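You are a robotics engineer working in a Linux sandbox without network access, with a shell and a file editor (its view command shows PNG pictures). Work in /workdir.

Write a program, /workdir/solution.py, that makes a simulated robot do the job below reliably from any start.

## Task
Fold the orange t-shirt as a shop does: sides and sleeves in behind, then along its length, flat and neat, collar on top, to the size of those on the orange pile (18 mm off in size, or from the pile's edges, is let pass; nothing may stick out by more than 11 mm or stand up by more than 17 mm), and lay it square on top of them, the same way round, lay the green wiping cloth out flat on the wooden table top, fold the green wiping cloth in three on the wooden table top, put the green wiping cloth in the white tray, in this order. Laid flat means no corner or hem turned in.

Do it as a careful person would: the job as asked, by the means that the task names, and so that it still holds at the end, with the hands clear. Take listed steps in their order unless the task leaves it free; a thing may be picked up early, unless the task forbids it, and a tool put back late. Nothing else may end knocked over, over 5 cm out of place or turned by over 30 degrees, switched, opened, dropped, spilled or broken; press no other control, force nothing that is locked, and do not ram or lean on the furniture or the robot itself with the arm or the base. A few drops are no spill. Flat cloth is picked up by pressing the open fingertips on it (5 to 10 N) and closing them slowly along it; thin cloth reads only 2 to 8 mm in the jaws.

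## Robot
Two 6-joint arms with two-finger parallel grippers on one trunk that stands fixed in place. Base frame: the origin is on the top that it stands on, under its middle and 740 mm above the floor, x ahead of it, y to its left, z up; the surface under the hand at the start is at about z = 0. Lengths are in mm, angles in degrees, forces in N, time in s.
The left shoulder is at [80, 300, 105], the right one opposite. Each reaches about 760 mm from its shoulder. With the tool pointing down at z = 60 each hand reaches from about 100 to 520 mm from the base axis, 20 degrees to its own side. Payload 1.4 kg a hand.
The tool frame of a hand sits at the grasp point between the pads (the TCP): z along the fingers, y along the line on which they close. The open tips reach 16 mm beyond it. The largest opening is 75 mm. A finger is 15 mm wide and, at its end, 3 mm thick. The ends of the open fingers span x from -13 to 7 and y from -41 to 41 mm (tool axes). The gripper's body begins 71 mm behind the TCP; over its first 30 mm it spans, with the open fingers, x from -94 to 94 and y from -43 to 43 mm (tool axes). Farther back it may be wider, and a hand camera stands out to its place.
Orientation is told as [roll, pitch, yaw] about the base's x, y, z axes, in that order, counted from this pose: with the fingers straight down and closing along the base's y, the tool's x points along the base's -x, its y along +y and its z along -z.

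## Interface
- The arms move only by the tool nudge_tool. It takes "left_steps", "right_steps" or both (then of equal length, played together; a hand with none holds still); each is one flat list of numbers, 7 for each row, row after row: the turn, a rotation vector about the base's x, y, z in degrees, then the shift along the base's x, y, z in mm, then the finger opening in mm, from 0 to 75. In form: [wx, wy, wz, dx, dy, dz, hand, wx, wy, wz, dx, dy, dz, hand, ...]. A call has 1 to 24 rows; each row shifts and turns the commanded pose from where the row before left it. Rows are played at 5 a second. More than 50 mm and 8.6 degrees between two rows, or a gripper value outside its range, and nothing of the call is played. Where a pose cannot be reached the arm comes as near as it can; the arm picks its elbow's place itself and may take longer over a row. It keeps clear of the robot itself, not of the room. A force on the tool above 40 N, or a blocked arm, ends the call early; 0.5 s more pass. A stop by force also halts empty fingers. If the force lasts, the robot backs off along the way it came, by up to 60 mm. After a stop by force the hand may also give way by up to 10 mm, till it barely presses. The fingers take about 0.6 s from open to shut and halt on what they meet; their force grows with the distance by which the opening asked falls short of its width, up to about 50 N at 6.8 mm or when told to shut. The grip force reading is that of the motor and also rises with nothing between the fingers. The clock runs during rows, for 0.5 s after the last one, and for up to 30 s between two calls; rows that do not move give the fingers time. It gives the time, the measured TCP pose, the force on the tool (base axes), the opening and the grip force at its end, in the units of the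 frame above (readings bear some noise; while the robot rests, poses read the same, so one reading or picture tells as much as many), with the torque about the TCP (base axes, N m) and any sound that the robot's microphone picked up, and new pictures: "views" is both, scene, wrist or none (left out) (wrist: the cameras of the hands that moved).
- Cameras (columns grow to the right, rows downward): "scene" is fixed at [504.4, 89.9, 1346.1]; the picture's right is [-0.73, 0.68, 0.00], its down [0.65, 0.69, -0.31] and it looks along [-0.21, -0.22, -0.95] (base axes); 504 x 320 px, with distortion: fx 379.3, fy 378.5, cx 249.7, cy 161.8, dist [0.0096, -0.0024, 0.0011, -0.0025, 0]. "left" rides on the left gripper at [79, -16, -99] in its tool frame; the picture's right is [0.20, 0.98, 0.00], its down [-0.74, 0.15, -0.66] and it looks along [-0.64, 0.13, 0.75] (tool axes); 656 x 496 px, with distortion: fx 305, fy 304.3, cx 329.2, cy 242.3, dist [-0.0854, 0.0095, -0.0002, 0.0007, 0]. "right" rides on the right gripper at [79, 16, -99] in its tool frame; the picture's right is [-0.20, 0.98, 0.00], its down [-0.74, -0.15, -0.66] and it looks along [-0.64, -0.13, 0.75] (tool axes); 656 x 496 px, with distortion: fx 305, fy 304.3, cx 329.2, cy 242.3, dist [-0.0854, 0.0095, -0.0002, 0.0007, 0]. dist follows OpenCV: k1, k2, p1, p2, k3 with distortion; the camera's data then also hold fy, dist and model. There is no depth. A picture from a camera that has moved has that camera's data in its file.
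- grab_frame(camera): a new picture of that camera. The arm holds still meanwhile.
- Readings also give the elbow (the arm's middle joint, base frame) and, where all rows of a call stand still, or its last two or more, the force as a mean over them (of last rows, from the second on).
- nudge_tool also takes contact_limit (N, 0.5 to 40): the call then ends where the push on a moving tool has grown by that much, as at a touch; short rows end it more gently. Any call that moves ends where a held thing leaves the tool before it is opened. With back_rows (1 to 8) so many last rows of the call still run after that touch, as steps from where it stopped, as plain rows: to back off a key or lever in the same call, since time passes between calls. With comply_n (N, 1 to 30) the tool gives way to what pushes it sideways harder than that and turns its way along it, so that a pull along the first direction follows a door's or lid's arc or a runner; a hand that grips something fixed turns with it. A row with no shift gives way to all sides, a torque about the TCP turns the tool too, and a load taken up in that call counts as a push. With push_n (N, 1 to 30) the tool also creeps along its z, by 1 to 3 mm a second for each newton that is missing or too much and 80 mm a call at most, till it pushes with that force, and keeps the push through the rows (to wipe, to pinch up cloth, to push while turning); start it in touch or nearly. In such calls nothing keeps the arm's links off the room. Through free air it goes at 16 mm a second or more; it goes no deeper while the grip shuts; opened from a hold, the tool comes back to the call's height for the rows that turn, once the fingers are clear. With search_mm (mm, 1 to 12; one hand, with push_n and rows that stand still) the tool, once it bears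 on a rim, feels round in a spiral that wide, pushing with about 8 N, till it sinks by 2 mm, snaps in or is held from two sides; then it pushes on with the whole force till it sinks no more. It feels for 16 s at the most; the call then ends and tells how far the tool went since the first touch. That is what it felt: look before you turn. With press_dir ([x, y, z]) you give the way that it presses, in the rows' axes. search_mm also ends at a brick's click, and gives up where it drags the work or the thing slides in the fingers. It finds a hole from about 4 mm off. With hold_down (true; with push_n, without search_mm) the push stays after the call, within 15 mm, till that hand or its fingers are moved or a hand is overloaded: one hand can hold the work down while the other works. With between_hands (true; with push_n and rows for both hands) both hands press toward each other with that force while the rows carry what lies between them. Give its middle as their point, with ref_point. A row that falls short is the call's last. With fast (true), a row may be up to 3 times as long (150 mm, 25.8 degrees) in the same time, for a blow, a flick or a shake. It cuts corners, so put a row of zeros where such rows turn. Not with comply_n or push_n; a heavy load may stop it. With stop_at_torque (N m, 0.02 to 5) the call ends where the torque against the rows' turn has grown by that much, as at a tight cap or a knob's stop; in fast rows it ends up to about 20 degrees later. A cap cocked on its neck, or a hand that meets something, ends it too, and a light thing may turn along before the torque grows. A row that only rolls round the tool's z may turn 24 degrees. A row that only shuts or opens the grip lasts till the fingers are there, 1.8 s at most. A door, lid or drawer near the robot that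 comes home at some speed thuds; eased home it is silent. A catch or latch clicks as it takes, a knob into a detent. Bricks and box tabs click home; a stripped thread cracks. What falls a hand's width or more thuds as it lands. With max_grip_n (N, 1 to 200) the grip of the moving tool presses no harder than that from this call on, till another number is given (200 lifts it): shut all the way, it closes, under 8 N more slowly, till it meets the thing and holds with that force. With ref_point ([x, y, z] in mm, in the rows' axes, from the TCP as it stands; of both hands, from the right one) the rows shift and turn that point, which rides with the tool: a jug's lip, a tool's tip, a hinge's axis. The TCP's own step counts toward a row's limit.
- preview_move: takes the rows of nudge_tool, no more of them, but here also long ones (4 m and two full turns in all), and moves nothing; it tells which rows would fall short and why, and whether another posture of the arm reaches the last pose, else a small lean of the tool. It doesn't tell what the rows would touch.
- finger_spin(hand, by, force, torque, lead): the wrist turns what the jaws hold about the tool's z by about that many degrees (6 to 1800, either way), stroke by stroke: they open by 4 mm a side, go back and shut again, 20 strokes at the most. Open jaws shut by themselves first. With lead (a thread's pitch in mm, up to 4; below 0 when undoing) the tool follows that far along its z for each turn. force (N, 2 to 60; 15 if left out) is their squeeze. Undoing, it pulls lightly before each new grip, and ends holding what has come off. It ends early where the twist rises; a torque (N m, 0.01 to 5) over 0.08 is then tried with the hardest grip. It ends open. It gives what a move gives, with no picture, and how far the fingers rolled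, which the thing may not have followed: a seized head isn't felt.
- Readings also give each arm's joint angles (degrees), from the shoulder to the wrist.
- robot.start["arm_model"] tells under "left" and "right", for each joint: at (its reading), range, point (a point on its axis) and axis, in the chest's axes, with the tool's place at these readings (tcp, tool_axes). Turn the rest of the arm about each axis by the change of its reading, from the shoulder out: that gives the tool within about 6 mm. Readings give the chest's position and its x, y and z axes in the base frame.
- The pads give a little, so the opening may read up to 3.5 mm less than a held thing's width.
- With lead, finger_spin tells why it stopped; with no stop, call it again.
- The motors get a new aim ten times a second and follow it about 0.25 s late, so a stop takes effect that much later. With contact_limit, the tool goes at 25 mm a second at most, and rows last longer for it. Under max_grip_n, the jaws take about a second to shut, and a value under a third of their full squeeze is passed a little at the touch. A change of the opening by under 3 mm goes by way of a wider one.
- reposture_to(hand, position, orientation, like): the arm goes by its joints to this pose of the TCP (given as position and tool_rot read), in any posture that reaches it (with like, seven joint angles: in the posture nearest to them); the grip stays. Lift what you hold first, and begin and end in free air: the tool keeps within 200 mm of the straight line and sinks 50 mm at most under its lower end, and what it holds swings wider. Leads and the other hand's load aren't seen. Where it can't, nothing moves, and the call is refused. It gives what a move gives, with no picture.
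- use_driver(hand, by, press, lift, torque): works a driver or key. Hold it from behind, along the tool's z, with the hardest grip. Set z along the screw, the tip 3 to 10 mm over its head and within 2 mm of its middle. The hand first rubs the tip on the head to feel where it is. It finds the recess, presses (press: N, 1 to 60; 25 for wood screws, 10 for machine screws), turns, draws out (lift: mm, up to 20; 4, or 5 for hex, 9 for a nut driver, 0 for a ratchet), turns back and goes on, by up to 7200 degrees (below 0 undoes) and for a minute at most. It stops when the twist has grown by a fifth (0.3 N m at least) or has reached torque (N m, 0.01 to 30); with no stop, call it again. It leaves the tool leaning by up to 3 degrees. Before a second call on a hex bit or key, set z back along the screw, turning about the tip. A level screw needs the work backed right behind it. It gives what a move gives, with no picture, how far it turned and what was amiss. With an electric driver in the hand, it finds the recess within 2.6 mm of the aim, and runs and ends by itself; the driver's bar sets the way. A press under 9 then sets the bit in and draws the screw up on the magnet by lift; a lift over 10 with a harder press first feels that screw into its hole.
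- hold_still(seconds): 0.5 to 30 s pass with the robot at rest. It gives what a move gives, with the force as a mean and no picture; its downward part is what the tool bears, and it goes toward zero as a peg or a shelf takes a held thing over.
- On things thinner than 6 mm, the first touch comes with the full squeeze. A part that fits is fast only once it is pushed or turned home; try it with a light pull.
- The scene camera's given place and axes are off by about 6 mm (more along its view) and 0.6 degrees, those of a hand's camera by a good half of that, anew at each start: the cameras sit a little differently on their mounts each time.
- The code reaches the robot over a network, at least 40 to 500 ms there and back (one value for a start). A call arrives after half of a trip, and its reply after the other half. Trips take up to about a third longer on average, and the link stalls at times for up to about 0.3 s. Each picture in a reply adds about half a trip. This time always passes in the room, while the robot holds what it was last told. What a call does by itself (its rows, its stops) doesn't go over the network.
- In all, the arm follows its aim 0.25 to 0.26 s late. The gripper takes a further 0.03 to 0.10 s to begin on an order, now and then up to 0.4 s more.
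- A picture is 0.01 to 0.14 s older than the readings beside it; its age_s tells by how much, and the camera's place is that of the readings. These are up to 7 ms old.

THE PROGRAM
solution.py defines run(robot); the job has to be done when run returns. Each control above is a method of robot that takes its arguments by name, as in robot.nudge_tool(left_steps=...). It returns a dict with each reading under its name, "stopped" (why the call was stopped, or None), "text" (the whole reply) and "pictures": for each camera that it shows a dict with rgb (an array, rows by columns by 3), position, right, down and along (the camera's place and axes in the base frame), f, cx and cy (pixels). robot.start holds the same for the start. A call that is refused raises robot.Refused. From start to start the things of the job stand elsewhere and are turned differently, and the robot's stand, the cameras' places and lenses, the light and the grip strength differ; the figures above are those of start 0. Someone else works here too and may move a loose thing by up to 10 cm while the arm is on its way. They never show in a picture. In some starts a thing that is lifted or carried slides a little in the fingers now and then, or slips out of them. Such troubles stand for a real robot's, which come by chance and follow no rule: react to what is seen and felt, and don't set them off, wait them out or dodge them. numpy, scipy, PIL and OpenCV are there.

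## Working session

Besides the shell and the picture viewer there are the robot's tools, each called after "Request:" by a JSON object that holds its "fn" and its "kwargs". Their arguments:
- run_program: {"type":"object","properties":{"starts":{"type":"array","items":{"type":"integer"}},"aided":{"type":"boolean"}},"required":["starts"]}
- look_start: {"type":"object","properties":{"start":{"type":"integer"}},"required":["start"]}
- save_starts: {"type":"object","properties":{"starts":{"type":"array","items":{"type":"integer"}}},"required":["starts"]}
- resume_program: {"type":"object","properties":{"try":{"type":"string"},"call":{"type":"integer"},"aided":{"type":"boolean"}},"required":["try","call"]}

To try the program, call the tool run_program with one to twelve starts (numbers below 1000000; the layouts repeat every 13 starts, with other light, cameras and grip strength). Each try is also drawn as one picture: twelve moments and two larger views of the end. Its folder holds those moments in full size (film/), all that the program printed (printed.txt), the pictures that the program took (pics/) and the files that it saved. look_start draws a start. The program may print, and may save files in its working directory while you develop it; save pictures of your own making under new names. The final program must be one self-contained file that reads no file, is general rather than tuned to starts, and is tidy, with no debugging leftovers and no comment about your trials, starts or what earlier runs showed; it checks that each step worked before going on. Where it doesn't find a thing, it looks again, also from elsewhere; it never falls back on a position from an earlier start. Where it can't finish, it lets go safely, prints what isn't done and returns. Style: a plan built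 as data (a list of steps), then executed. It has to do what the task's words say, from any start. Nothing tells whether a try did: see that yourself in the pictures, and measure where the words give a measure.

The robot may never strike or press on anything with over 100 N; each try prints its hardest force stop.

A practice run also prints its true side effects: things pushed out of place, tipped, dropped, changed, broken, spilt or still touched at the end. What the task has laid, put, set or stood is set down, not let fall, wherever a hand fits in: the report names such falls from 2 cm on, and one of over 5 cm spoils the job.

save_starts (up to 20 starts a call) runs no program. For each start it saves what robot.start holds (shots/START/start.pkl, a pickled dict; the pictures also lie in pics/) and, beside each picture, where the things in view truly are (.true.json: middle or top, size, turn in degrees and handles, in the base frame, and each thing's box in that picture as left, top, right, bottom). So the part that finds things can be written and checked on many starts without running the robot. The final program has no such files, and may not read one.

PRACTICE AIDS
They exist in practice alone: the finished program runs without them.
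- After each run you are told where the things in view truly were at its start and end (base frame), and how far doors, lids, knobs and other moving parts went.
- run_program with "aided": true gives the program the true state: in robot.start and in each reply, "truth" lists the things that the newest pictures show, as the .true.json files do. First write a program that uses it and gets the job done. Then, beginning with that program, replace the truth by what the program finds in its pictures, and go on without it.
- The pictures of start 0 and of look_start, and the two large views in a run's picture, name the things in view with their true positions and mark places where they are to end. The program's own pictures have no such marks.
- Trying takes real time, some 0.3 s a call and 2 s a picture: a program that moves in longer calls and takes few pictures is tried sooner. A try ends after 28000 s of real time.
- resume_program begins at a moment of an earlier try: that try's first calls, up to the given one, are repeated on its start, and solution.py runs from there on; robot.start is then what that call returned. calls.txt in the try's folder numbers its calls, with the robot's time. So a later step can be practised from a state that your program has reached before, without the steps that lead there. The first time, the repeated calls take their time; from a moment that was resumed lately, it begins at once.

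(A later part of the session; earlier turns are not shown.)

```bash
cd /workdir; cat src/d_see.py | sed -n 1,340p; cat tools/build.sh tools/mk.sh; cat tools/phase.py; cat /tmp/gl.py
```

```text
# ------------------------------------------------------------------ seeing

TABLE = Grid((-80, 820), (-820, 480), 2.0)
CLOTH_Z = 3.0
FINGER = [(x, y, z) for z, xs, ys in ((16, (4, -10), (0, 3)), (-55, (16, -42), (0, 26)), (-72, (16, -42), (0, 26)))
          for x in xs for y in ys]
GRIPPER_BODY = [(x, y, z) for x in (-40, 15) for y in (-52, 52) for z in (-72, -100)]


class Picture(Camera):
    """A camera's picture with its colours sorted: a score above zero means cloth of that colour."""

    def __init__(self, picture):
        super().__init__(picture)
        smooth = cv2.GaussianBlur(self.rgb.astype(np.float32), (0, 0), 0.6)
        logs = np.log(smooth + 6)
        self.bright = smooth.max(axis=2)
        self.red, self.yellow = logs[..., 0] - logs[..., 1], logs[..., 1] - logs[..., 2]
        warm = self.red[(self.bright > 70) & (self.yellow > 0.2) & (self.red > 0.05)]
        split = 0.38
        for _ in range(4):
            low, high = warm[warm < split], warm[warm >= split]
            if min(len(low), len(high)) > 500:
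                split = float(np.clip((np.median(low) + np.median(high)) / 2, 0.32, 0.44))
        lit = np.percentile(self.bright[self.yellow > 0.2], 70) if len(warm) else 150
        split = split + 0.28 * np.maximum(1 - self.bright / lit, 0)
        self.wood = (self.red > -0.2) & (self.red < split) & (self.yellow > 0.1) & (self.bright > 35)
        tone = np.median((self.red + self.yellow)[self.wood & (self.yellow > 0.22)]) if self.wood.any() else 0.5
        grey = np.minimum(0.62 * tone - self.red - self.yellow, self.red + 0.2)
        white = np.minimum(grey, self.bright / 80 - 1)
        orange = np.minimum(self.red - split, self.yellow - 0.25)
        enclosed = cv2.morphologyEx(cv2.morphologyEx((orange > 0).astype(np.uint8), cv2.MORPH_OPEN, disc(1)), cv2.MORPH_CLOSE, disc(12))
        printed = ndimage.binary_fill_holes(enclosed) & (cv2.dilate((white > -0.2 * tone).astype(np.uint8), disc(3)) > 0)
        self.score = {"orange": np.where(printed, np.maximum(orange, 0.1), orange), "green": -0.2 - self.red,
                      "white": np.minimum(grey, self.bright / 35 - 1)}
        self.hidden = np.zeros(self.wood.shape, np.uint8)

    def hide_gripper(self, pose):
        """Marks what the fingers and the gripper's body cover in a hand camera's picture."""
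        parts = [[(x, sign * (pose.opening / 2 + y), z) for x, y, z in FINGER] for sign in (1, -1)] + [GRIPPER_BODY]
        for part in parts:
            pixels = self.project(pose.tcp + np.array(part) @ pose.tool.T)
            cv2.fillConvexPoly(self.hidden, cv2.convexHull(pixels[pixels[:, 0] > -5000].astype(np.int32)), 1)
        self.hidden = cv2.dilate(self.hidden, disc(9))

    def mount_error(self, hand):
        """How far a hand camera sits from its given place, in the tool's axes, going by the fingertips; None if they are unclear."""
        normals, ends = [], []
        for sign in (1, -1):
            end, inside = (hand.tcp + hand.tool @ [x, sign * (hand.opening / 2 + y), z] for x, y, z in ((5, 1.5, 16), (-6, 5, -8)))
            expected, seed = self.project([end, inside])
            col, row = seed.astype(int)
            dark = self.bright < 0.6 * self.bright[row, col] + 0.4 * np.percentile(self.bright[row - 45:row + 45, col - 45:col + 45], 75)
            labels = ndimage.label(cv2.morphologyEx(dark.astype(np.uint8), cv2.MORPH_OPEN, disc(2)))[0]
            finger = np.argwhere((labels == labels[row, col]) & dark)[:, ::-1]
            near = finger[np.linalg.norm(finger - expected, axis=1) < 32]
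            if len(near) < 100:
                return None
            reach = near @ unit(expected - seed)
            tip = near[reach > reach.max() - 2].mean(axis=0)
            if np.mean(np.linalg.norm(finger - tip, axis=1) < 10) * len(finger) > 125:
                return None
            ray = unit(self.rays(tip)[0])
            normals.append(np.eye(3) - np.outer(ray, ray))
            ends.append(end)
        eye = np.linalg.solve(sum(normals), sum(normal @ end for normal, end in zip(normals, ends)))
        sound = np.linalg.norm(normals[0] @ (eye - ends[0])) < 0.5 and np.linalg.norm(eye - self.position) < 16
        return (eye - self.position) @ hand.tool if sound else None

    def hide_arm(self, skeleton):
        radii = 55 * self.focal[0] / np.linalg.norm(skeleton - self.position, axis=1)
        for pixel, radius in zip(self.project(skeleton), radii):
            cv2.circle(self.hidden, (int(pixel[0]), int(pixel[1])), int(radius), 1, -1)

    def mapped(self, mask, level):
        """A mask of the picture on the table map, without what the robot hides."""
        return TABLE.draw(self, (mask & (self.hidden == 0)).astype(np.uint8), level, cv2.INTER_NEAREST) > 0

    def patches(self, colour, level, least_area, within=True):
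        """The areas of that colour on the table map, largest first."""
        mask = ((TABLE.draw(self, self.score[colour], level) > 0) & within).astype(np.uint8)
        labels, _ = ndimage.label(cv2.morphologyEx(mask, cv2.MORPH_OPEN, disc(1)))
        areas = np.bincount(labels.ravel())[1:] * TABLE.cell ** 2
        return [Patch(labels == k + 1, colour, level) for k in np.argsort(-areas) if areas[k] >= least_area]

    def edge_pixels(self, colour):
        """Pixels where a thing of that colour borders on bare wood, and for each a point just inside it."""
        cloth = cv2.morphologyEx(ndimage.binary_fill_holes(self.score[colour] > 0).astype(np.uint8), cv2.MORPH_OPEN, disc(2))
        wood = self.wood | ((colour == "green") & (self.red > 0.2) & (self.yellow > 0.1))
        wood = cv2.morphologyEx((wood & (cloth == 0)).astype(np.uint8), cv2.MORPH_OPEN, disc(2))
        dark = cv2.dilate(((self.bright < 40) & (self.red < 0.45) & (cloth == 0)).astype(np.uint8), disc(5)) * (colour != "green")
        rim = (cloth > cv2.erode(cloth, disc(1))) & (cv2.dilate(wood, disc(3)) > 0) & (dark == 0) & (self.hidden == 0)
        rows, cols = np.nonzero(rim)
        pixels, slopes = np.column_stack([cols, rows]).astype(float), np.gradient(cv2.GaussianBlur(cloth.astype(np.float32), (0, 0), 3))
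        return pixels, pixels + 20 * np.column_stack([slope[rows, cols] for slope in slopes[::-1]])


def disc(radius):
    return cv2.getStructuringElement(cv2.MORPH_ELLIPSE, (2 * radius + 1, 2 * radius + 1))


class Patch:
    """A connected area on the table map."""

    pose = doubt = np.zeros(0)

    def __init__(self, mask, colour, level, grid=TABLE):
        self.mask, self.colour, self.level, self.grid = ndimage.binary_fill_holes(mask), colour, level, grid
        rows, cols = np.nonzero(self.mask)
        self.points = grid.to_base(np.column_stack([cols, rows]))
        self.area = len(rows) * grid.cell ** 2
        self.centre = self.points.mean(axis=0)
        inside = self.mask.astype(np.uint8)
        contour = max(cv2.findContours(inside, cv2.RETR_EXTERNAL, cv2.CHAIN_APPROX_NONE)[0], key=len)
        self.outline = grid.to_base(contour[:, 0])
        inner, outer = (cv2.distanceTransform(m, cv2.DIST_L2, cv2.DIST_MASK_PRECISE) for m in (inside, 1 - inside))
        self.field = cv2.GaussianBlur(np.where(self.mask, 0.5 - inner, outer - 0.5).astype(float), (0, 0), 1.0) * grid.cell

    def hull(self):
        """The patch with its notches filled."""
        cells = cv2.convexHull(np.round(self.grid.to_cells(self.outline)).astype(np.int32))
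        return Patch(cv2.fillConvexPoly(np.zeros(self.mask.shape, np.uint8), cells, 1) > 0, self.colour, self.level, self.grid)

    def bays(self):
        """The hollows of the outline: for each its depth, its innermost point and the two points between which it lies."""
        ends, count = np.sort(spatial.ConvexHull(self.outline).vertices), len(self.outline)
        for first, last in zip(ends, np.roll(ends, -1)):
            shore = self.outline[(first + np.arange((last - first) % count + 1)) % count]
            depths = np.abs(Frame(shore[0], heading_of(shore[-1] - shore[0])).local(shore)[:, 1])
            yield depths.max(), shore[np.argmax(depths)], shore[[0, -1]]

    def outermost(self, heading):
        reach = self.outline @ along(heading)
        return self.outline[reach > reach.max() - 2].mean(axis=0)

    def distance(self, xy, eye=None, pose=None):
        """How far points lie outside the patch; below zero inside."""
        cells = self.grid.to_cells(np.reshape(xy, (-1, 2)))
        return ndimage.map_coordinates(self.field, [cells[:, 1], cells[:, 0]], order=1, mode="nearest")


class Frame:
    """A place and a heading on the table: u runs along the heading, v to its left."""

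    def __init__(self, origin, heading):
        self.origin, self.heading = np.array(origin, float), wrap(heading)
        self.axes = np.array([along(heading), along(heading + 90)])

    def local(self, xy):
        return (np.asarray(xy) - self.origin) @ self.axes.T

    def place(self, u, v):
        return self.origin + np.array([u, v]) @ self.axes


def fit_line(points):
    """Offset and slope of v over u through the points, heeding outliers little."""
    u, v = np.asarray(points, float).T
    weights = np.ones(len(u))
    for _ in range(6):
        slope, offset = np.polyfit(u, v, 1, w=weights)
        weights = 1 / np.sqrt(1 + ((v - offset - slope * u) / 3) ** 2)
    return offset, slope


def box_frame(patch, heading):
    """The middle and axis of a roughly oblong patch, within 45 degrees of `heading`, its length and its width."""
    centre, _, angle = cv2.minAreaRect(patch.outline.astype(np.float32))
    frame = Frame(centre, heading + wrap(angle - heading, 90))
    for _ in range(2):
        local = frame.local(patch.outline)
        low, high = local[:, 0].min(), local[:, 0].max()
        inset = min(35, (high - low) / 4)
        sides = local[(local[:, 0] > low + inset) & (local[:, 0] < high - inset)]
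        middle = (sides[:, 1].min() + sides[:, 1].max()) / 2
        left, right = fit_line(sides[sides[:, 1] > middle]), fit_line(sides[sides[:, 1] < middle])
        frame = Frame(frame.place((low + high) / 2, (left[0] + right[0]) / 2),
                      frame.heading + math.degrees((left[1] + right[1]) / 2))
    return frame, np.ptp(frame.local(patch.outline)[:, 0]), left[0] - right[0]


class Block:
    """An upright prism on the table whose outline is known and whose pose (x, y, heading) is sought."""

    doubt = np.array([25.0, 25.0, 8.0])

    def __init__(self, colour, half_outline, foot, level):
        half = np.array(half_outline, float)
        self.colour, self.foot, self.level = colour, foot, level
        self.shape, self.pose = np.vstack([half, half[::-1] * [1, -1]]), None
        self.length, self.width = np.ptp(self.shape, axis=0)

    @property
    def frame(self):
        return Frame(self.pose[:2], self.pose[2])

    def distance(self, xy, eye, pose):
        """How far points on the top's level lie outside the prism as it looks from the eye."""
        frame = Frame(pose[:2], pose[2])
        eye_xy = frame.local(eye[:2])
        foot = eye_xy + (self.shape - eye_xy) * (eye[2] - self.level) / (eye[2] - self.foot)
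        sides = spatial.ConvexHull(np.vstack([self.shape, foot])).equations
        return (frame.local(xy) @ sides[:, :2].T + sides[:, 2]).max(axis=1)

    def search(self, inside, outside, headings):
        """Takes the pose that best agrees with two masks of the table map; gives the share of it that was seen."""
        evidence = (inside.astype(np.float32) - outside)[::2, ::2]
        reach = int(np.linalg.norm(self.shape, axis=1).max() / (2 * TABLE.cell)) + 10
        best = -math.inf
        for heading in headings:
            cells = reach - (self.shape @ Frame((0, 0), heading).axes)[:, ::-1] / (2 * TABLE.cell)
            body = cv2.fillPoly(np.zeros((2 * reach + 1,) * 2, np.uint8), [np.round(cells).astype(np.int32)], 1)
            ring = cv2.dilate(body, disc(4)) - body
            votes = cv2.filter2D(evidence, -1, body - 0.5 * ring.astype(np.float32), borderType=cv2.BORDER_CONSTANT)
            row, col = np.unravel_index(np.argmax(votes), votes.shape)
            if votes[row, col] / body.sum() > best:
                best, self.pose = votes[row, col] / body.sum(), np.array([*TABLE.to_base([2 * col, 2 * row]), heading])
        return best


class Sighting:
    """The edges of one colour in a picture, as rays from a camera whose pose is only roughly known.

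    A hand camera's error is a shift, which takes the hand's readings to the map, and a turn in the tool's axes about its tip.
    """

    def __init__(self, picture, colour, hand=None, shift=(0, 0), spread=0.0, sag=0.0, skew=(0, 0, 0)):
        self.rays, self.inner_rays = (picture.rays(pixels) if len(pixels) else np.zeros((0, 3)) for pixels in picture.edge_pixels(colour))
        self.picture, self.position, self.spread, self.fit = picture, picture.position, spread, 0.0
        self.pivot, self.axes = (picture.position, np.eye(3)) if hand is None else (hand.tip, hand.tool)
        self.error = np.array([*shift, -sag, *skew], float)
        self.doubt = np.full(6, 1e-3) if hand is None else np.array([spread, spread, 3.0, 1.7, 1.7, 3.0])

    @property
    def shift(self):
        return self.error[:2]

    def corrected(self, error):
        """The camera's place with that error, and by how much it is turned."""
        spin = Rotation.from_rotvec(self.axes @ error[3:], degrees=True).as_matrix()
        return self.pivot + error[:3] + spin @ (self.position - self.pivot), spin

    def cast(self, level, error=None, chosen=slice(None), inner=False):
        """Where the rays meet a level, and the eye that they come from."""
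        eye, spin = self.corrected(self.error if error is None else error)
        rays = (self.inner_rays if inner else self.rays)[chosen] @ spin.T
        return (eye + rays * ((level - eye[2]) / np.minimum(rays[:, 2:], -0.05)))[:, :2], eye

    def close_up(self, patch, xy):
        """A patch as this sighting shows it round a point; what is out of its view stays as it was."""
        grid, camera = Grid(xy[0] + np.array([-100, 100]), xy[1] + np.array([-100, 100]), 1.5), copy.copy(self.picture)
        camera.position, spin = self.corrected(self.error)
        camera.axes = spin @ camera.axes
        seen = grid.draw(camera, 1 - camera.hidden, patch.level, cv2.INTER_NEAREST) > 0
        mask = np.where(seen, grid.draw(camera, camera.score[patch.colour], patch.level) > 0,
                        patch.distance(grid.points()).reshape(grid.shape) < 0)
        return Patch(mask, patch.colour, patch.level, grid) if mask.sum() > 100 else None


def align(thing, sightings, within=260.0, doubt=None):
    """Fits sightings to a patch or a block, as far as they lie `within` reach of their hands. Sets each one's share that fits.

    A block's pose is fitted with them, as far as the doubt about it goes.
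    """
    parts = []
    for sighting in sightings:
        points = sighting.cast(thing.level)[0]
        if len(points) >= 30:
            by_hand = sighting.spread > 0
            far = np.linalg.norm(points - sighting.pivot[:2], axis=1) * by_hand
            gate = 25 + 1.5 * sighting.spread + 0.1 * far
            outside, inside = (thing.distance(*sighting.cast(thing.level, inner=inner), thing.pose) for inner in (False, True))
            chosen = np.nonzero((far < within) & (np.abs(outside) < gate) & (inside < outside))[0]
            if len(chosen) >= 30:
                chosen = chosen[::max(1, len(chosen) // 300)]
                parts.append((sighting, chosen, 1.5 + far[chosen] / 100 + 1.5 * (not by_hand)))
    if not parts:
        return

    def gaps(values, k):
        sighting, chosen, noise = parts[k]
        return thing.distance(*sighting.cast(thing.level, values[6 * k:6 * k + 6], chosen), values[6 * len(parts):]) / noise

    def misfit(values, reach):
        every = [gaps(values, k) for k in range(len(parts))]
        softened = [math.sqrt(40 / len(e)) * np.sign(e) * reach * np.sqrt(np.log1p((e / reach) ** 2)) for e in every]
        return np.concatenate(softened + [(values - prior) / doubt])

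    values = prior = np.concatenate([part[0].error for part in parts] + [thing.pose])
    doubt = np.concatenate([part[0].doubt for part in parts] + [thing.doubt if doubt is None else doubt])
    for reach in (8.0, 3.0, 1.5):
        values = optimize.least_squares(misfit, values, x_scale=doubt, max_nfev=20, args=(reach,)).x
    for k, (sighting, _, _) in enumerate(parts):
        sighting.error, sighting.fit = values[6 * k:6 * k + 6], float(np.mean(np.abs(gaps(values, k)) < 2))
    thing.pose = values[6 * len(parts):]


def shirt_frame(patch):
    """The mirror axis of a spread shirt, from the top of its shoulders toward its hem, and its misfit."""
    outline = patch.outline[::3]

    def misfit(v):
        frame = Frame(patch.centre + v[1] * along(v[0] + 90), v[0])
        return patch.distance(frame.origin + (frame.local(outline) * [1, -1]) @ frame.axes)

    start = min(np.arange(0, 180, 3.0), key=lambda heading: np.abs(misfit([heading, 0])).mean())
    fit = optimize.least_squares(misfit, [start, 0.0], loss="soft_l1", f_scale=3).x
    frame = Frame(patch.centre + fit[1] * along(fit[0] + 90), fit[0])
    local = frame.local(patch.outline)
    if local[np.argmax(np.abs(local[:, 1])), 0] > 0:
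        frame = Frame(frame.origin, frame.heading + 180)
    top = frame.local(patch.outline)[:, 0].min()
    return Frame(frame.place(top, 0), frame.heading), float(np.abs(misfit(fit)).mean())


def cuff_of(patch, frame, sign):
    """The outer tip and the lower corner of the sleeve on the side `sign` of the frame; None if it is not spread out."""
    local = frame.local(patch.outline) * [1, sign]
    body = np.median([side_of(patch, frame, u, sign) for u in np.linspace(0.6, 0.9, 7) * local[:, 0].max()])
    if local[:, 1].max() < max(body + 55, 225):
        return None
    sleeve = local[local[:, 1] > body + 20]
    tip, corner = sleeve[np.argmax(sleeve[:, 1])], sleeve[np.argmax(sleeve @ [1, 0.4])]
    return frame.place(*(tip * [1, sign])), frame.place(*(corner * [1, sign]))


def side_of(patch, frame, u, sign):
    """How far the patch reaches from the frame's axis at u, on the side `sign`."""
    local = frame.local(patch.outline)
    return (local[np.abs(local[:, 0] - u) < 8, 1] * sign).max(initial=-100)
#!/bin/bash
# usage: build.sh files...  (concatenates src parts into solution.py)
cd /workdir/src; cat "$@" > ../solution.py; python3 -m py_compile ../solution.py && echo built; rm -rf ../__pycache__; date
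#!/bin/bash
# mk.sh starts... : build, then mock
cd /workdir; tools/build.sh a_kin.py b_cam.py c_rig.py d_see.py e_hand.py f_shirt.py g_green.py h_plan.py dev.py ${DRV:-e17.py}
cp solution.py /tmp/sol_keep.py; sed -i -E 's/lay_flat, lies_flat, [0-9]+,/lay_flat, lies_flat, 5,/' solution.py
for s in "$@"; do timeout 280 python3 tools/mock.py $s 2>&1 | tail -5; grep -E "${PAT:-!!|SETBACK|LEFT}" /tmp/mock/log.txt | grep -v "{'lowleft': [-0-9]*}" | cut -c1-230 | head -${N:-24}; done
cp /tmp/sol_keep.py solution.py
import sys,glob,re,os
from PIL import Image, ImageDraw
# phase.py RUN shirt|green W COLS box starts...
run,ph,w,cols=sys.argv[1],sys.argv[2],int(sys.argv[3]),int(sys.argv[4]); x0,x1,y0,y1=map(float,sys.argv[5].split(','))
box=[int(v/1.5) for v in (450-y1,760-x1,450-y0,760-x0)]; h=int(w*(box[3]-box[1])/(box[2]-box[0])); cells=[]
skip=int(os.environ.get('SKIP',0)); mx=int(os.environ.get('MAX',99))
for s in sys.argv[6:]:
    d=f'/workdir/runs/{run}_start{s}'; t=open(d+'/log.txt').read()
    m=re.search(r'STEP lay the green cloth out flat call (\d+)',t); g=int(m.group(1)) if m else 9999
    m=re.search(r'STEP '+os.environ.get('FROM','')+r'.*? call (\d+)',t); f0=int(m.group(1)) if m else 0
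    fs=[f for f in sorted(glob.glob(d+'/top_*.png')) if (int(f.split('top_')[1][:3])>=g)==(ph=='green') and int(f.split('top_')[1][:3])>=f0][skip:skip+mx]
    cells+=fs+[None]*(-len(fs)%cols)
W=Image.new('RGB',(w*cols,h*(len(cells)//cols)))
for k,f in enumerate(cells):
    if f:
        im=Image.open(f).crop(box).resize((w,h),Image.LANCZOS)
        ImageDraw.Draw(im).text((3,3),f.split('/')[-2][9:]+' '+f.split('/')[-1][4:-4],fill=(0,0,255)); W.paste(im,(w*(k%cols),h*(k//cols)))
W.save('/workdir/v/a.png'); print(W.size)
import sys,re
run=sys.argv[1]
for s in sys.argv[2:]:
    L=open(f'/workdir/runs/{run}_start{s}/log.txt').read().split('ROUND',1)
    if len(L)<2: continue
    out=[];lo='';tr=0
    for l in L[1].splitlines():
        if l.startswith('TRUTH'): m=re.search(r"lies_open': ([\d.]+)",l); lo=m.group(1)[1:] if m and m.group(1)[0]=='0' else '1'
        elif l.startswith('STEP'): out.append(f"[{lo}] "+{'lay':'L','fold':'FOLD','bring':'TOW','put':'TRAY'}[l.split()[1]]+l.split('call ')[1].split()[0])
        elif l.startswith('tail'): out.append('t'+l.split()[-1])
        elif l.startswith('way'): out.append(('+' if l.split()[1]=='1' else '-')+('k' if l.endswith("['right']") else ''))
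        elif l.startswith('next'): out.append('<'+lo+'>')
        elif l.startswith('taut'): tr=l.split()[2]
        elif ' free ' in l and tr: out.append('w'+tr); tr=0
        elif l.startswith('MISS'): out.append('m'+''.join(x[0] for x in re.findall('left|right',l)))
        elif l.startswith('SETBACK'): out.append('!'+('arms' if 'other arm' in l else 'reach' if 'corner is out of reach' in l else 'twist' if 'twisted' in l else 'shut' if 'shut on' in l else 'slip' if 'slipped' in l or 'left the tool' in l else 'force' if 'force' in l else l[8:24]))
        elif l.startswith('LEFT'): out.append('|END'+('ok' if '[]' in l else '')+'|')
    print(s,' '.join(out)); print()
```

```bash
cd /workdir; sed -n 260,302p src/g_green.py; python3 /tmp/gl.py 026 0 2 14 16 17 18 32 33 21 22 23 24
```

```text
    head = rig.read("right").tip[:2] + rig.offsets.at("right", last)[0]
    end = kite.outline[np.argmax(np.linalg.norm(kite.outline - head, axis=1))]
    log("tail", end, round(np.linalg.norm(end - head)))  #dev
    return kite, Tip(kite, end), np.linalg.norm(end - head)


def take_middle(rig, side, cloth, tray):
    """Takes a cloth where it is farthest from its own edges and from the tray's rim."""
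    from_rim = np.abs((np.abs(tray.frame.local(cloth.points)) - [tray.length / 2, tray.width / 2]).max(axis=1)) if tray else 999
    middle = cloth.points[np.argmax(np.minimum(-cloth.distance(cloth.points), from_rim - 35))]
    heading = rig.arms[side].outward(middle)
    grip = MiddleGrip(middle + 22 * along(heading + 90), heading + 90, 44, heading, THIN)
    pinch(rig, cloth, {side: grip}, False)
    return grip


def take_heap(rig, cloth):
    """The right hand takes the sharpest tip of a heap, or else its middle."""
    choices = [(angle - 0.25 * np.linalg.norm(tip.xy - cloth.centre) + 0.1 * cost, grip) for tip, angle in tips_of(cloth)
               if tip.xy[1] > -700 for cost, grip, _ in tip_grips(rig, "right", cloth, tip, 3)[:1]]
    if choices:
        grip = min(choices, key=lambda choice: choice[0])[1]
        close_on(rig, cloth, {"right": grip}, False)
        if rig.read("right").opening > THIN.least:
            return grip
        let_go(rig, {"right": grip.normal}, 22, 8)
    return take_middle(rig, "right", cloth, None)


def open_up(rig, job, cloth):
    """Lays a heap out from two opposite corners, so that it shows its other two.

    The tail of the trailed cloth is a corner; trailed from there, its tail is the opposite corner.
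    """
    grip = take_heap(rig, cloth)
    for enough in (385, 360, 330, 0):
        kite, tail, length = trail(rig, grip)
        side = "left" if length > enough and tip_grips(rig, "left", kite, tail, 2) else "right"
        options = tip_grips(rig, side, kite, tail, 2)
        check(options, "the green cloth's tail is out of reach")
        if side == "right":
            let_go(rig, {"right": -90})
            grip = options[0][1]
0 [.28] L113 t397 + w381 <.55> +k w247 [.86] L157 - w186 [.98] L172 + w204 [.87] L188 + w214 [.89] L205 - w195 [.99] FOLD221 [.63] TOW237 [.63] FOLD241 [.31] TRAY256 |ENDok| [.29] L285 [.16] L297 t168 t367 t358 + w375 <.44> +k w208 [.96] L366 + w188 [.92] L382 - w204 [.97] L398 + w204 [.86] L414 + w191 [.87] L430 - w196 [.92] L446 + w199 [.78] L462

2 [.27] L126 t421 + w382 <.58> +k w197 [1] L167 t389 + w374 <.56> mr +k w203 [.91] L222 - w182 [.92] L237 + w200 [.93] L254 mr - !slip [.17] L276 t294 t380 + w381 <.57> +k w195 [.92] L332 - w187 [.95] L347 + w197 [.99] L363 - w196 [.99] FOLD380 [.65] TOW396 [.66] FOLD400 !force [.66] FOLD406 !force [.66] FOLD412 !the cloth is not [.66] FOLD417 !the cloth is not [.66] FOLD422 !the cloth is not |END| [.66] L427 + w202 [.68] L443 mr + w180 [1] L465 - !stopped in row 9 w183 [.26] L483 t208 t412 + w387 <.6> +k w203 [.87] L544

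14 [.29] L113 t412 + w384 <.57> +k w234 [1] L156 - w195 [.93] L172 + w199 [.85] L188 - w212 [.92] L205 + w202 [1] L221 - w199 [1] FOLD237 [.63] TOW253 [.63] FOLD257 [.3] TRAY272 |ENDok| [.3] L301 [.15] L313 t280 t424 ml + !slip w376 [.47] L360 + w302 <.42> +k w377 <.26> !twist [.29] L405

16 [.23] L112 t400 ml + w373 <.5> +k w327 <.67> !reach [.7] L168 + w322 <.8> +k w209 [.81] L202 mr mr mr mr !shut [.79] L238 + w203 [.87] L254 - w218 [.99] FOLD270 [.66] TOW286 [.67] FOLD290 [.27] L306 t228 t378 + w378 <.58> +k w239 [.99] L361 - w215 [.98] FOLD377 [.67] TOW393 [.68] FOLD397 [.26] TRAY413

17 [.27] L104 t293 !slip [.36] L129 t415 ml ml + w371 <.6> +k w342 <.41> +k w382 <.27> !twist [.29] L209 t334 t374 + w380 <.54> +k w296 <.78> +k w198 [.63] L287 + !slip w109 [.17] L305 t401 + w384 <.53> +k w212 [.99] L346 - w202 [.98] FOLD362 [.67] TOW379 [.67] FOLD383 [.34] TRAY399 |ENDok| [.33] L428 [.15] L440 t307 t399 +

18 [.27] L106 t362 mr t407 + w385 <.61> +k w330 <.78> +k w216 [.68] L182 + w144 [.79] L196 - w201 [.99] FOLD212 [.63] TOW228 [.63] FOLD232 [.31] TRAY248 |ENDok| [.32] L277 [.17] L289 t311 t395 + w378 <.57> +k w346 <.43> +k w371 <.29> !twist [.3] L366 t352 t366 + w374 <.71> +k w121 [.77] L421 + w194 [.88] L437 + w207 [.96] L453 - w208 [.97] FOLD469

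32 [.3] L165 t134 t322 t385 ml ml ml + w376 <.44> +k !left hand out of [.24] L259 t264 mr t329 t381 + w378 <.31> !twist [.32] L320 t255 t374 ml + w375 <.57> +k w235 [.8] L389 ml + w234 [.83] L413 + w219 [.89] L429 ml -

33 [.28] L112 t391 + w384 <.51> +k w247 [.87] L156 - w214 [1] FOLD172 mr [.6] TOW197 [.6] FOLD201 [.29] TRAY216 |ENDok| [.29] L245 [.17] L257 t242 t401 + w372 <.59> mr +k w330 <.98> +k !slip w239 [.2] L339 t179 t389 + w373 <.55> +k w321 <.97> mr +k w207 [.98] L425 - w205 [.99] L441 + !slip [.21] L456 t371 t412

21 [.27] L106 t412 ml + w372 <.34> !twist [.34] L143 t381 t426 ml + w373 <.59> +k !arms w214 [.31] L206 !right hand out o [.31] L218 !right hand out o [.31] L230 t407 + w374 <.46> +k w305 <.36> +k !arms w172 [.32] L291 t338 t389 ml ml + w372 <.55> +k !arms w178 [.28] L364 t386 + w371 <.59> +k !arms w175 [.26] L409

22 [.27] L105 t415 + w370 <.53> +k w233 [.81] L147 mr - w183 [.98] L169 + w197 [1] L185 - !slip w201 [1] FOLD203 [.63] TOW223 [.64] TOW227 [.64] TOW231 [.65] TOW235 [.65] TOW239 [.65] TOW243 [.65] FOLD247 [.3] TRAY262 |ENDok| [.29] L291 [.23] L303 t343 t373 + w371 <.58> +k w333 <.93> +k w233 [.9] L378 - w194 [.99] FOLD394 [.68] TOW411 [.67] FOLD415 [.29] TRAY436 |ENDok| [.34] L464

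23 [.3] L106 t331 t383 + w382 <.54> +k w207 [.8] L161 + w173 [.78] L176 - w229 [.94] L193 + w221 [.92] L210 - w209 [.99] FOLD225 [.64] TOW241 [.64] FOLD245 [.31] TRAY260 |ENDok| [.3] L289 [.14] L301 t316 t406 ml + w383 <.45> +k w329 <.57> +k w372 <.44> +k w325 [.34] L398 t404 + w374 <.54> +k w238 [.78] L440 + w180 [.86] L456 - w205 [.97] FOLD472 [.61] TOW489 [.61] FOLD493

24 [.3] L113 t426 ml ml + w386 <.45> +k w220 [.78] L168 + w222 [.91] L184 - w219 [1] FOLD200 [.64] TOW217 [.66] FOLD221 mr [.32] TRAY243 |ENDok| [.32] L273 [.18] L285 t348 mr t383 + w375 <.58> +k w138 [.58] L345 + w156 [.68] L361 + !slip w118 [.18] L379 t287 t416 + w394 <.55> +k w340 <.84> +k
```

```bash
cd /workdir; for s in 0 14 17 18 33 22 23 24; do echo $s $(ls runs/026_start$s | grep -E 'w_.*(flaid|ffreed|tray)' | tr '\n' ' '); done; cat /tmp/pv.py
```

```text
0 w_231_flaid.png w_232_flaid.png w_234_ffreed.png w_235_ffreed.png w_250_flaid.png w_251_flaid.png w_253_ffreed.png w_254_ffreed.png w_281_tray.png
14 w_247_flaid.png w_248_flaid.png w_250_ffreed.png w_251_ffreed.png w_266_flaid.png w_267_flaid.png w_269_ffreed.png w_270_ffreed.png w_297_tray.png
17 w_373_flaid.png w_374_flaid.png w_376_ffreed.png w_377_ffreed.png w_393_flaid.png w_394_flaid.png w_396_ffreed.png w_397_ffreed.png w_424_tray.png
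18 w_222_flaid.png w_223_flaid.png w_225_ffreed.png w_226_ffreed.png w_242_flaid.png w_243_flaid.png w_245_ffreed.png w_246_ffreed.png w_273_tray.png
33 w_189_flaid.png w_190_flaid.png w_192_ffreed.png w_193_ffreed.png w_210_flaid.png w_211_flaid.png w_213_ffreed.png w_214_ffreed.png w_241_tray.png
22 w_215_flaid.png w_216_flaid.png w_218_ffreed.png w_219_ffreed.png w_256_flaid.png w_257_flaid.png w_259_ffreed.png w_260_ffreed.png w_287_tray.png w_405_flaid.png w_406_flaid.png w_408_ffreed.png w_409_ffreed.png w_426_flaid.png w_427_flaid.png w_429_ffreed.png w_430_ffreed.png w_460_tray.png
23 w_235_flaid.png w_236_flaid.png w_238_ffreed.png w_239_ffreed.png w_254_flaid.png w_255_flaid.png w_257_ffreed.png w_258_ffreed.png w_285_tray.png w_483_flaid.png w_484_flaid.png w_486_ffreed.png w_487_ffreed.png
24 w_211_flaid.png w_212_flaid.png w_214_ffreed.png w_215_ffreed.png w_237_flaid.png w_238_flaid.png w_240_ffreed.png w_241_ffreed.png w_269_tray.png
import sys
from PIL import Image, ImageDraw
# pv.py W COLS files... raw pictures, wrist ones turned upright
w,cols=int(sys.argv[1]),int(sys.argv[2]); fs=sys.argv[3:]; h=int(w*496/656)
W=Image.new('RGB',(w*cols,h*((len(fs)+cols-1)//cols)))
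for k,f in enumerate(fs):
    im=Image.open(f).convert('RGB')
    if 'scene' not in f: im=im.rotate(180)
    im=im.resize((w,h),Image.LANCZOS).point(lambda v:int(255*(v/255)**0.8)); ImageDraw.Draw(im).text((3,3),f.split('/')[-3][9:]+' '+f.split('/')[-1][:-4],fill=(0,0,255)); W.paste(im,(w*(k%cols),h*(k//cols)))
W.save('/workdir/v/a.png'); print(W.size)
```

```bash
cd /workdir; python3 /tmp/pv.py 400 4 runs/026_start0/w_281_tray.png runs/026_start14/w_297_tray.png runs/026_start17/w_424_tray.png runs/026_start18/w_273_tray.png runs/026_start33/w_241_tray.png runs/026_start22/w_287_tray.png runs/026_start22/w_460_tray.png runs/026_start23/w_285_tray.png runs/026_start24/w_269_tray.png
```

```text
(1600, 906)
```

View /workdir/v/a.png

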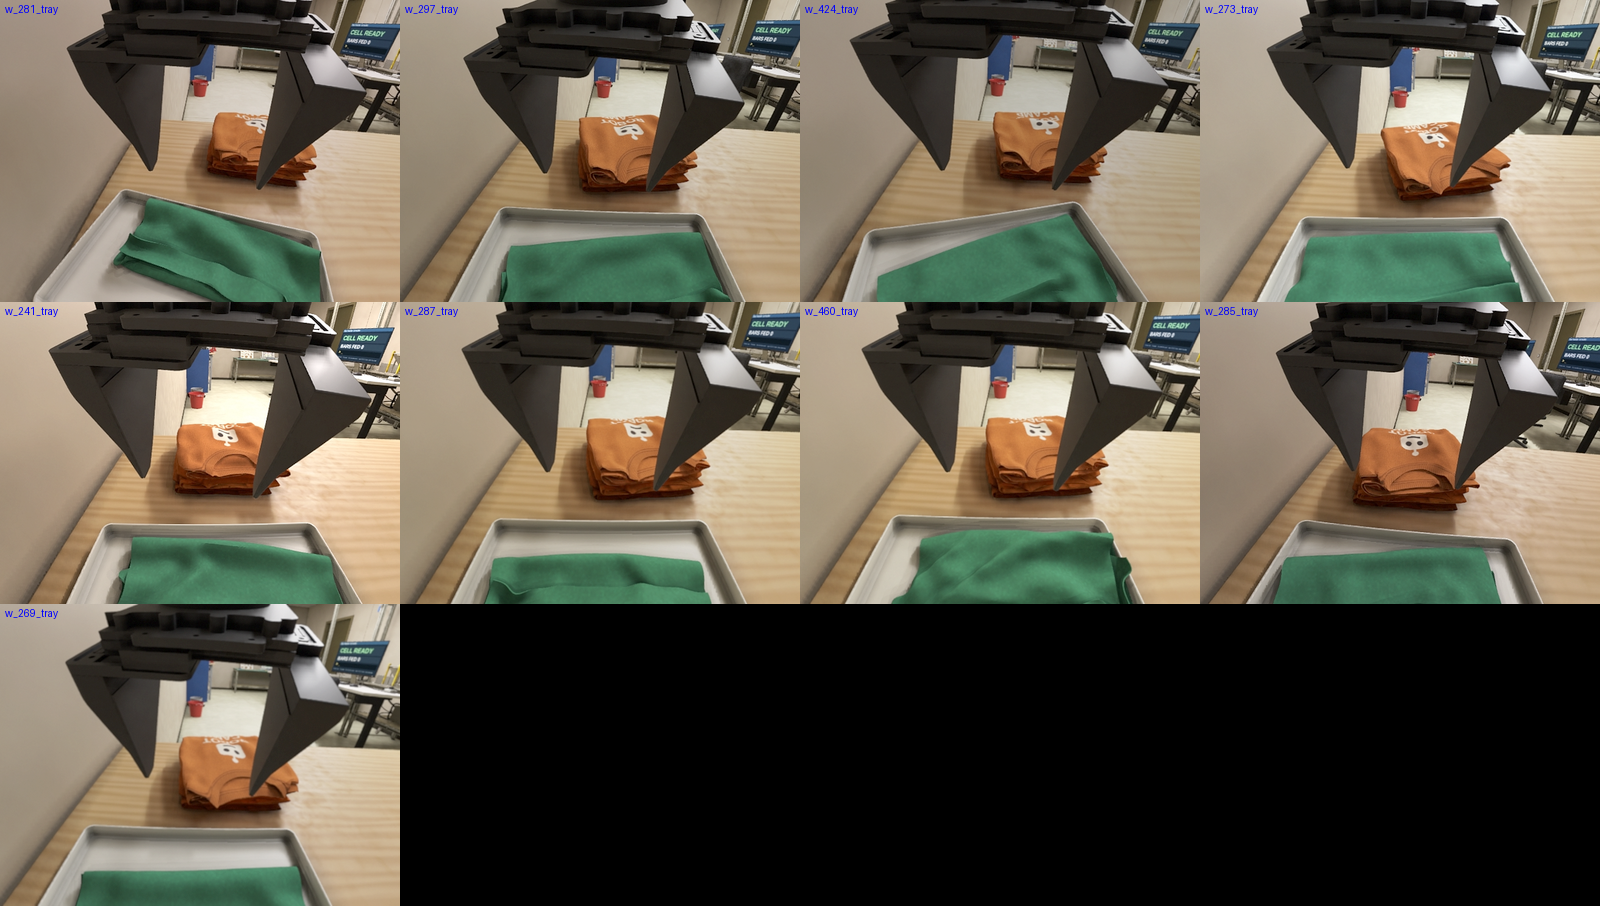

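```bash
cd /workdir; cat tools/tops.py; for s in 0 14 17 18 33 22 23 24 16; do echo $s $(ls runs/026_start$s | grep top_ | cut -c5-7 | tr '\n' ' '); done
```

```text
import sys,glob,re,os,ast
from PIL import Image, ImageDraw
# tops.py RUN W COLS x0,x1,y0,y1 s:n,n,n ...
run,w,cols=sys.argv[1],int(sys.argv[2]),int(sys.argv[3]); x0,x1,y0,y1=map(float,sys.argv[4].split(','))
box=[int(v/1.5) for v in (450-y1,760-x1,450-y0,760-x0)]; h=int(w*(box[3]-box[1])/(box[2]-box[0])); cells=[]
for a in sys.argv[5:]:
    s,ns=a.split(':'); d=f'/workdir/runs/{run}_start{s}'; fs={int(f.split('top_')[1][:3]):f for f in glob.glob(d+'/top_*.png')}
    T={int(l.split()[1]):ast.literal_eval(l[l.index('{'):]) for l in open(d+'/log.txt') if l.startswith('TRUTH')}
    for n in ns.split(','):
        for k in ([k for k in sorted(fs) if int(n.split('-')[0])<=k<=int(n.split('-')[1])] if '-' in n else [max(k for k in fs if k<=int(n))]):
            im=Image.open(fs[k]).crop(box).resize((w,h),Image.LANCZOS); D=ImageDraw.Draw(im); t=T.get(k,{})
            D.text((3,3),f'{s} {k} {t.get("lies_open")} z{t.get("top_z")} '+' '.join(str(int(c[2])) for c in t.get('own_corners',[])),fill=(0,0,255))
            if os.environ.get('DOTS'):
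                for c in t.get('own_corners',[]): x,y=(y1-c[1])/(y1-y0)*w,(x1-c[0])/(x1-x0)*h; D.ellipse([x-1.5,y-1.5,x+1.5,y+1.5],fill=(255,0,0))
            cells.append(im)
W=Image.new('RGB',(w*cols,h*(-(-len(cells)//cols))))
for k,im in enumerate(cells): W.paste(im,(w*(k%cols),h*(k//cols)))
W.save('/workdir/v/a.png'); print(W.size)
0 002 010 012 017 025 027 032 036 053 058 063 084 089 092 095 098 111 113 124 140 157 172 188 205 221 237 241 256 258 260 273 277 283 285 297 308 320 332 350 366 382 398 414 430 446 462
14 002 010 012 017 025 027 032 036 054 059 064 085 089 092 095 098 111 113 124 139 156 172 188 205 221 237 253 257 272 274 276 289 293 299 301 313 324 336 360 380 400 405
17 002 010 012 017 025 027 032 036 053 058 063 087 092 096 102 104 115 129 140 168 185 203 209 227 239 255 272 287 305 316 330 346 362 379 383 399 401 403 416 420 426 428 440 451 463
18 002 010 012 017 025 027 032 036 053 058 063 077 082 085 088 091 104 106 117 136 150 166 182 196 212 228 232 248 250 252 265 269 275 277 289 300 312 326 343 361 366 377 389 406 421 437 453 469
33 002 010 012 017 025 027 032 036 053 058 063 084 088 091 094 097 110 112 123 139 156 172 197 201 216 218 220 233 237 243 245 257 268 280 294 319 339 357 369 384 402 425 441 456 467 479
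22 002 010 012 017 025 027 032 036 053 058 063 077 081 084 087 090 103 105 116 130 147 169 185 203 223 227 231 235 239 243 247 262 264 266 279 283 289 291 303 314 326 343 362 378 394 411 415 432 434 436 438 440 453 456 462 464
23 002 010 012 017 025 027 032 036 053 058 063 077 082 085 088 091 104 106 117 129 144 161 176 193 210 225 241 245 260 262 264 277 281 287 289 301 312 324 346 365 381 398 409 423 440 456 472 489 493
24 002 010 012 017 025 027 032 036 053 058 063 085 089 092 095 098 111 113 124 152 168 184 200 217 221 243 245 247 260 265 271 273 285 296 315 330 345 361 379 390 402 416 433
16 002 010 012 017 025 027 032 036 053 058 063 084 088 091 094 097 110 112 123 145 164 168 184 202 238 254 270 286 290 306 317 329 344 361 377 393 397 413 415 417 430
```

```bash
cd /workdir; python3 tools/tops.py 026 220 8 180,700,-480,-40 0:221,237,241,256 14:237,253,257,272 17:362,379,383,399 18:212,228,232,248 33:172,197,201,216 22:203,223,247,262 23:225,241,245,260 24:200,217,221,243 16:270,286,290,306 16:377,393,397,413 22:394,411,415,432
```

```text
(1760, 1548)
```

View /workdir/v/a.png

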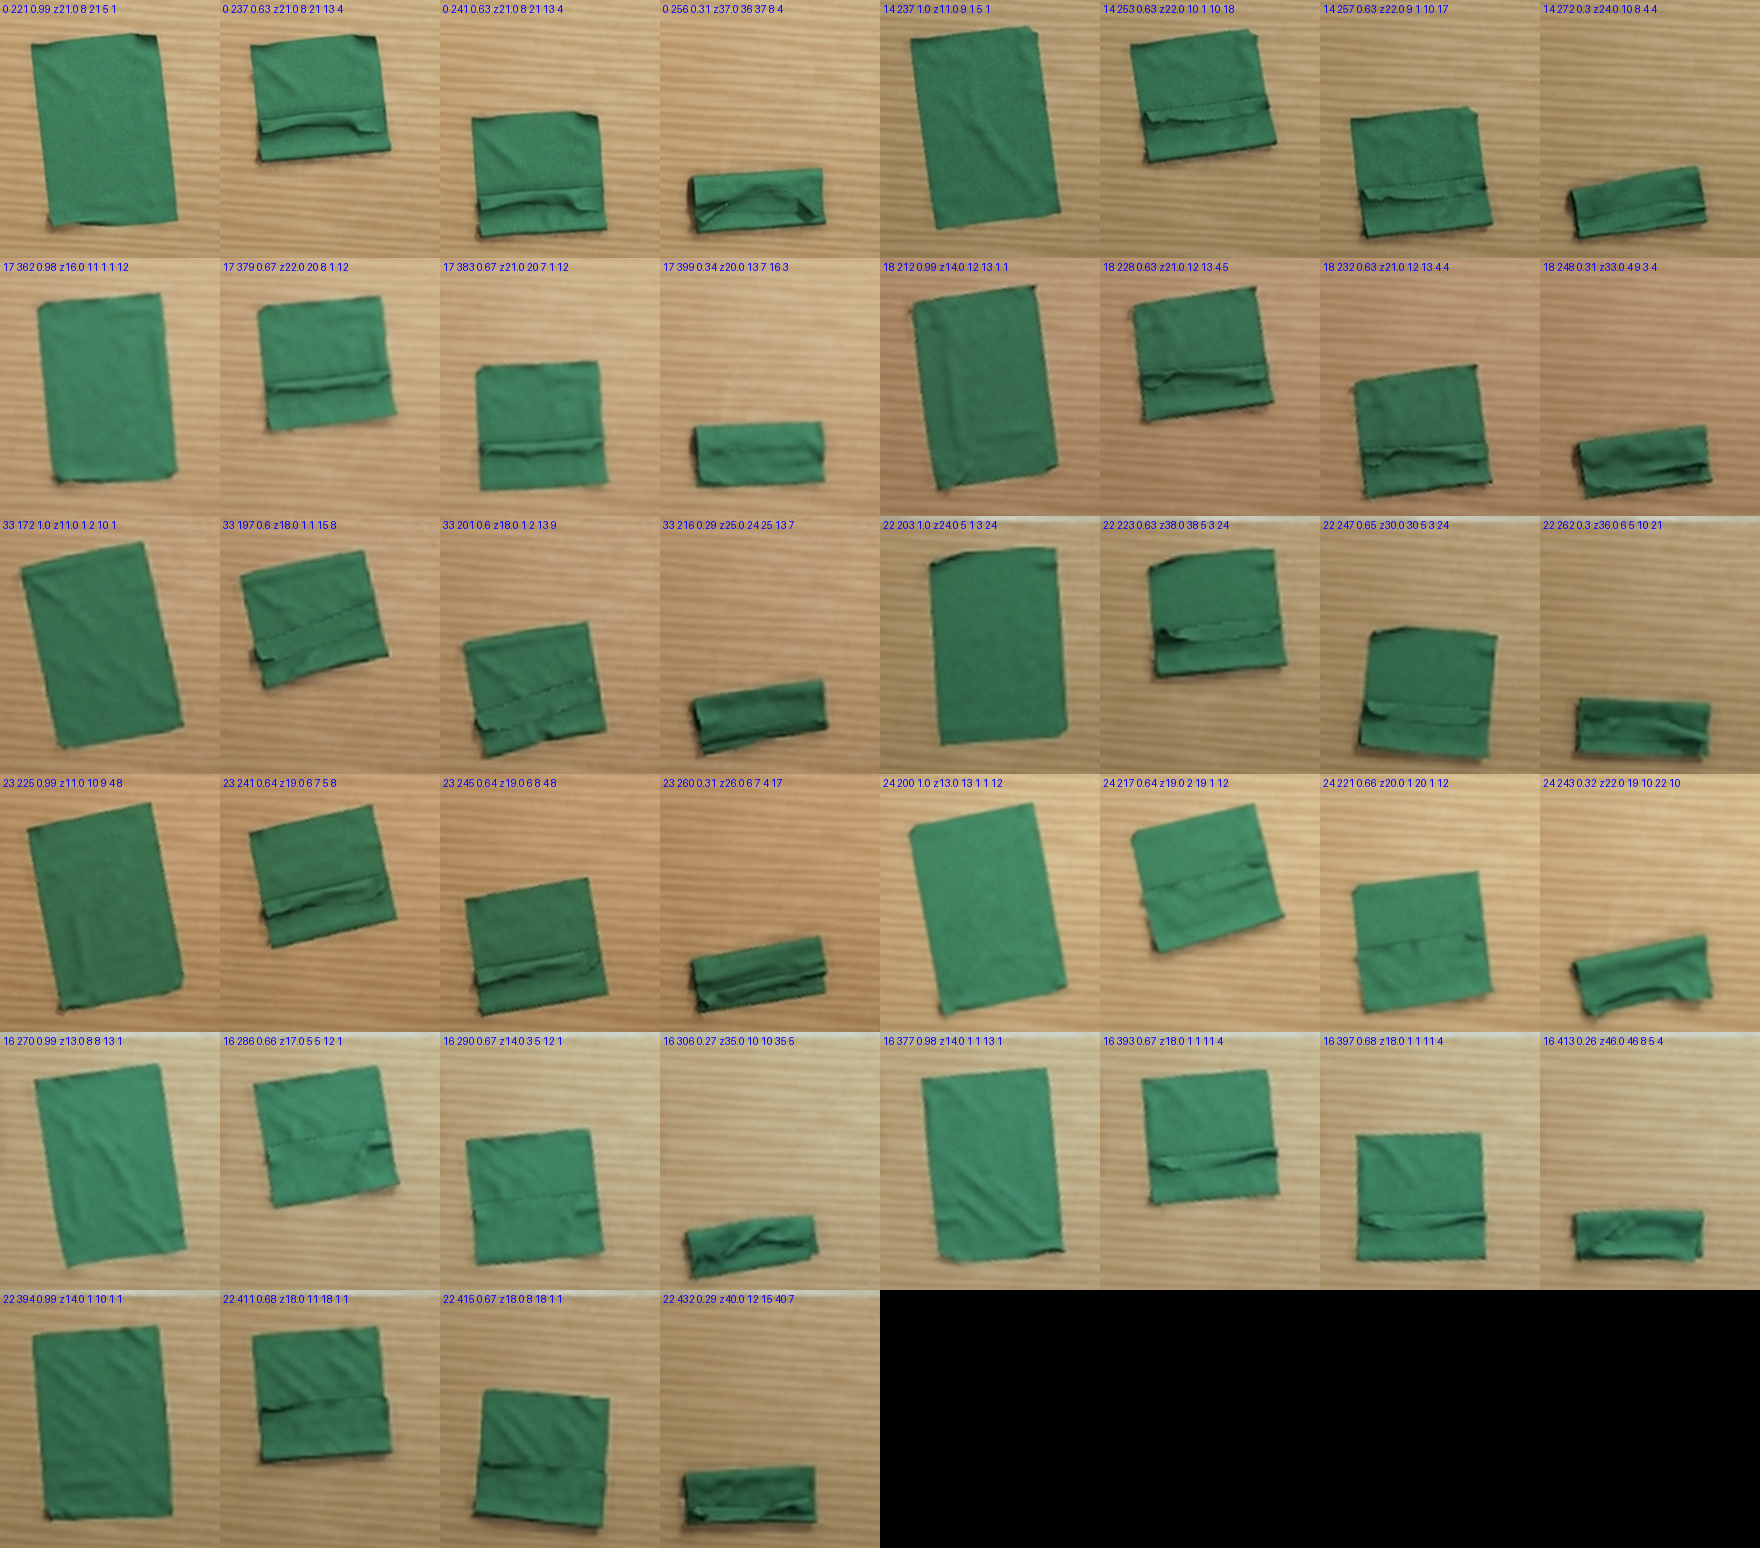

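```bash
cd /workdir; R=runs/026_start; python3 /tmp/pv.py 440 4 ${R}0/w_23[1245]_f*.png ${R}14/w_24[78]_f*.png ${R}14/w_25[01]_f*.png ${R}24/w_21[1245]_f*.png ${R}33/w_1{89,90,92,93}_f*.png; grep -A14 -E "STEP fold the green cloth's near" ${R}0/log.txt | cut -c1-260 | head -16
```

```text
(1760, 1328)
STEP fold the green cloth's near third in call 221 t 342.8
222 above    t=345.4 |l [ 270.9 -175.7   47.7] err[-4.5  5.2 -1.9] rot[0.1 0.  0.2] F[-2.7  4.2 -2. ] w41.6 |r [ 283.5 -368.    48.9] err[0.8 2.1 3. ] rot[-0.2 -0.8  0.4] F[-0.4 -0.2  0.4] w40.5 
edge left TipGrip [ 248.7 -163.7] [ 247.5 -163.2] bite 32.0 head -87 tilt (21, 0) normal 183 fit 0.96 [-18.4  25.6  -6.6  -0.3   4.3   1.6]
edge right TipGrip [ 253.2 -370.1] [ 252.7 -369. ] bite 32.0 head -84 tilt (0, 0) normal -174 fit 0.99 [-23.3  -5.3  -0.4  -1.6  -0.2   1.9]
226 press    t=348.7 |l [ 275.  -187.7   14.5] err[  4.3 -15.9  32.6] rot[-5.1 -2.2 -0.2] F[-1.  -1.6  7.8] w41.6 |r [ 281.7 -363.8    0.7] err[3.2 2.1 4. ] rot[ 0.2 -0.7  0.2] F[0.3 0.2 0.9] w41.9 
227 shut     t=351.1 |l [ 292.2 -186.4   14.6] err[ -5.4 -21.1  39.8] rot[-5.9 -1.2 -0.9] F[-3.6  2.3  7.5] w2.8 |r [ 302.4 -364.5   -0.5] err[-1.6  0.7  4.7] rot[-0.   0.2  0.2] F[-1.8 -0.3  3.6] w1.9 
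228 held     t=352.1 |l [ 294.2 -187.3   17.5] err[-3.7 -0.2  2.6] rot[-0.7  0.2 -0.2] F[-2.2  1.2  0.4] w2.8 |r [ 303.8 -361.1    6.3] err[-4.1 -0.5 -4.8] rot[-0.2  0.9  0.2] F[ 0.1 -0.6 -0.3] w1.9 
lay slant 0 width 174 {'left': array([-87.,   0.]), 'right': array([-84.,  -2.])}
radii {'left': 77, 'right': 94}
229 carry    t=354.9 |l [ 446.8 -165.8   29.2] err[-3.   0.2  5.2] rot[-0.4 -0.1 -0.1] F[-2.2  2.6 -1. ] w2.8 |r [ 496.8 -344.3   32.9] err[ 1.4 -0.7  8.9] rot[ 0.1 -0.5  0.3] F[0.1 0.5 0. ] w1.9 
230 settled  t=355.7 |l [ 450.4 -166.5   30.2] err[-2.4 -0.8  6.3] rot[-0.7 -0.4 -0.1] F[-2.3  3.   0.4] w2.8 |r [ 495.8 -343.8   30.4] err[ 1.6 -0.1  6.4] rot[ 0.2 -0.3  0.3] F[ 2.3 -1.1  1.8] w1.9 
233 free     t=358.5 |l [ 480.5 -147.1   68.6] err[ -3.   -0.1 -10.3] rot[ 0.9  0.5 -0. ] F[ 3.4 -3.8  1.2] w24.3 |r [ 528.  -353.5   69.4] err[-0.3  1.7 -9.6] rot[0.1 1.2 0.6] F[ 0.  -0.8 -0.1] w23.8 
TRUTH 237 361.1 {'centre': [504.0, -240.0, 4.0], 'top_z': 21.0, 'own_corners': [[632.0, -96.0, 8.0], [650.0, -342.0, 21.0], [461.0, -364.0, 13.0], [453.0, -123.0, 4.0]], 'lies_open': 0.63}
oblong 0.67 30 [57.6  6.5] 6 240 252 [20.   5.5  5.8  5.8  2. ]
oblong 0.67 30 [57.6  6.5] 6 240 252 [20.   5.5  5.8  5.8  2. ]
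```

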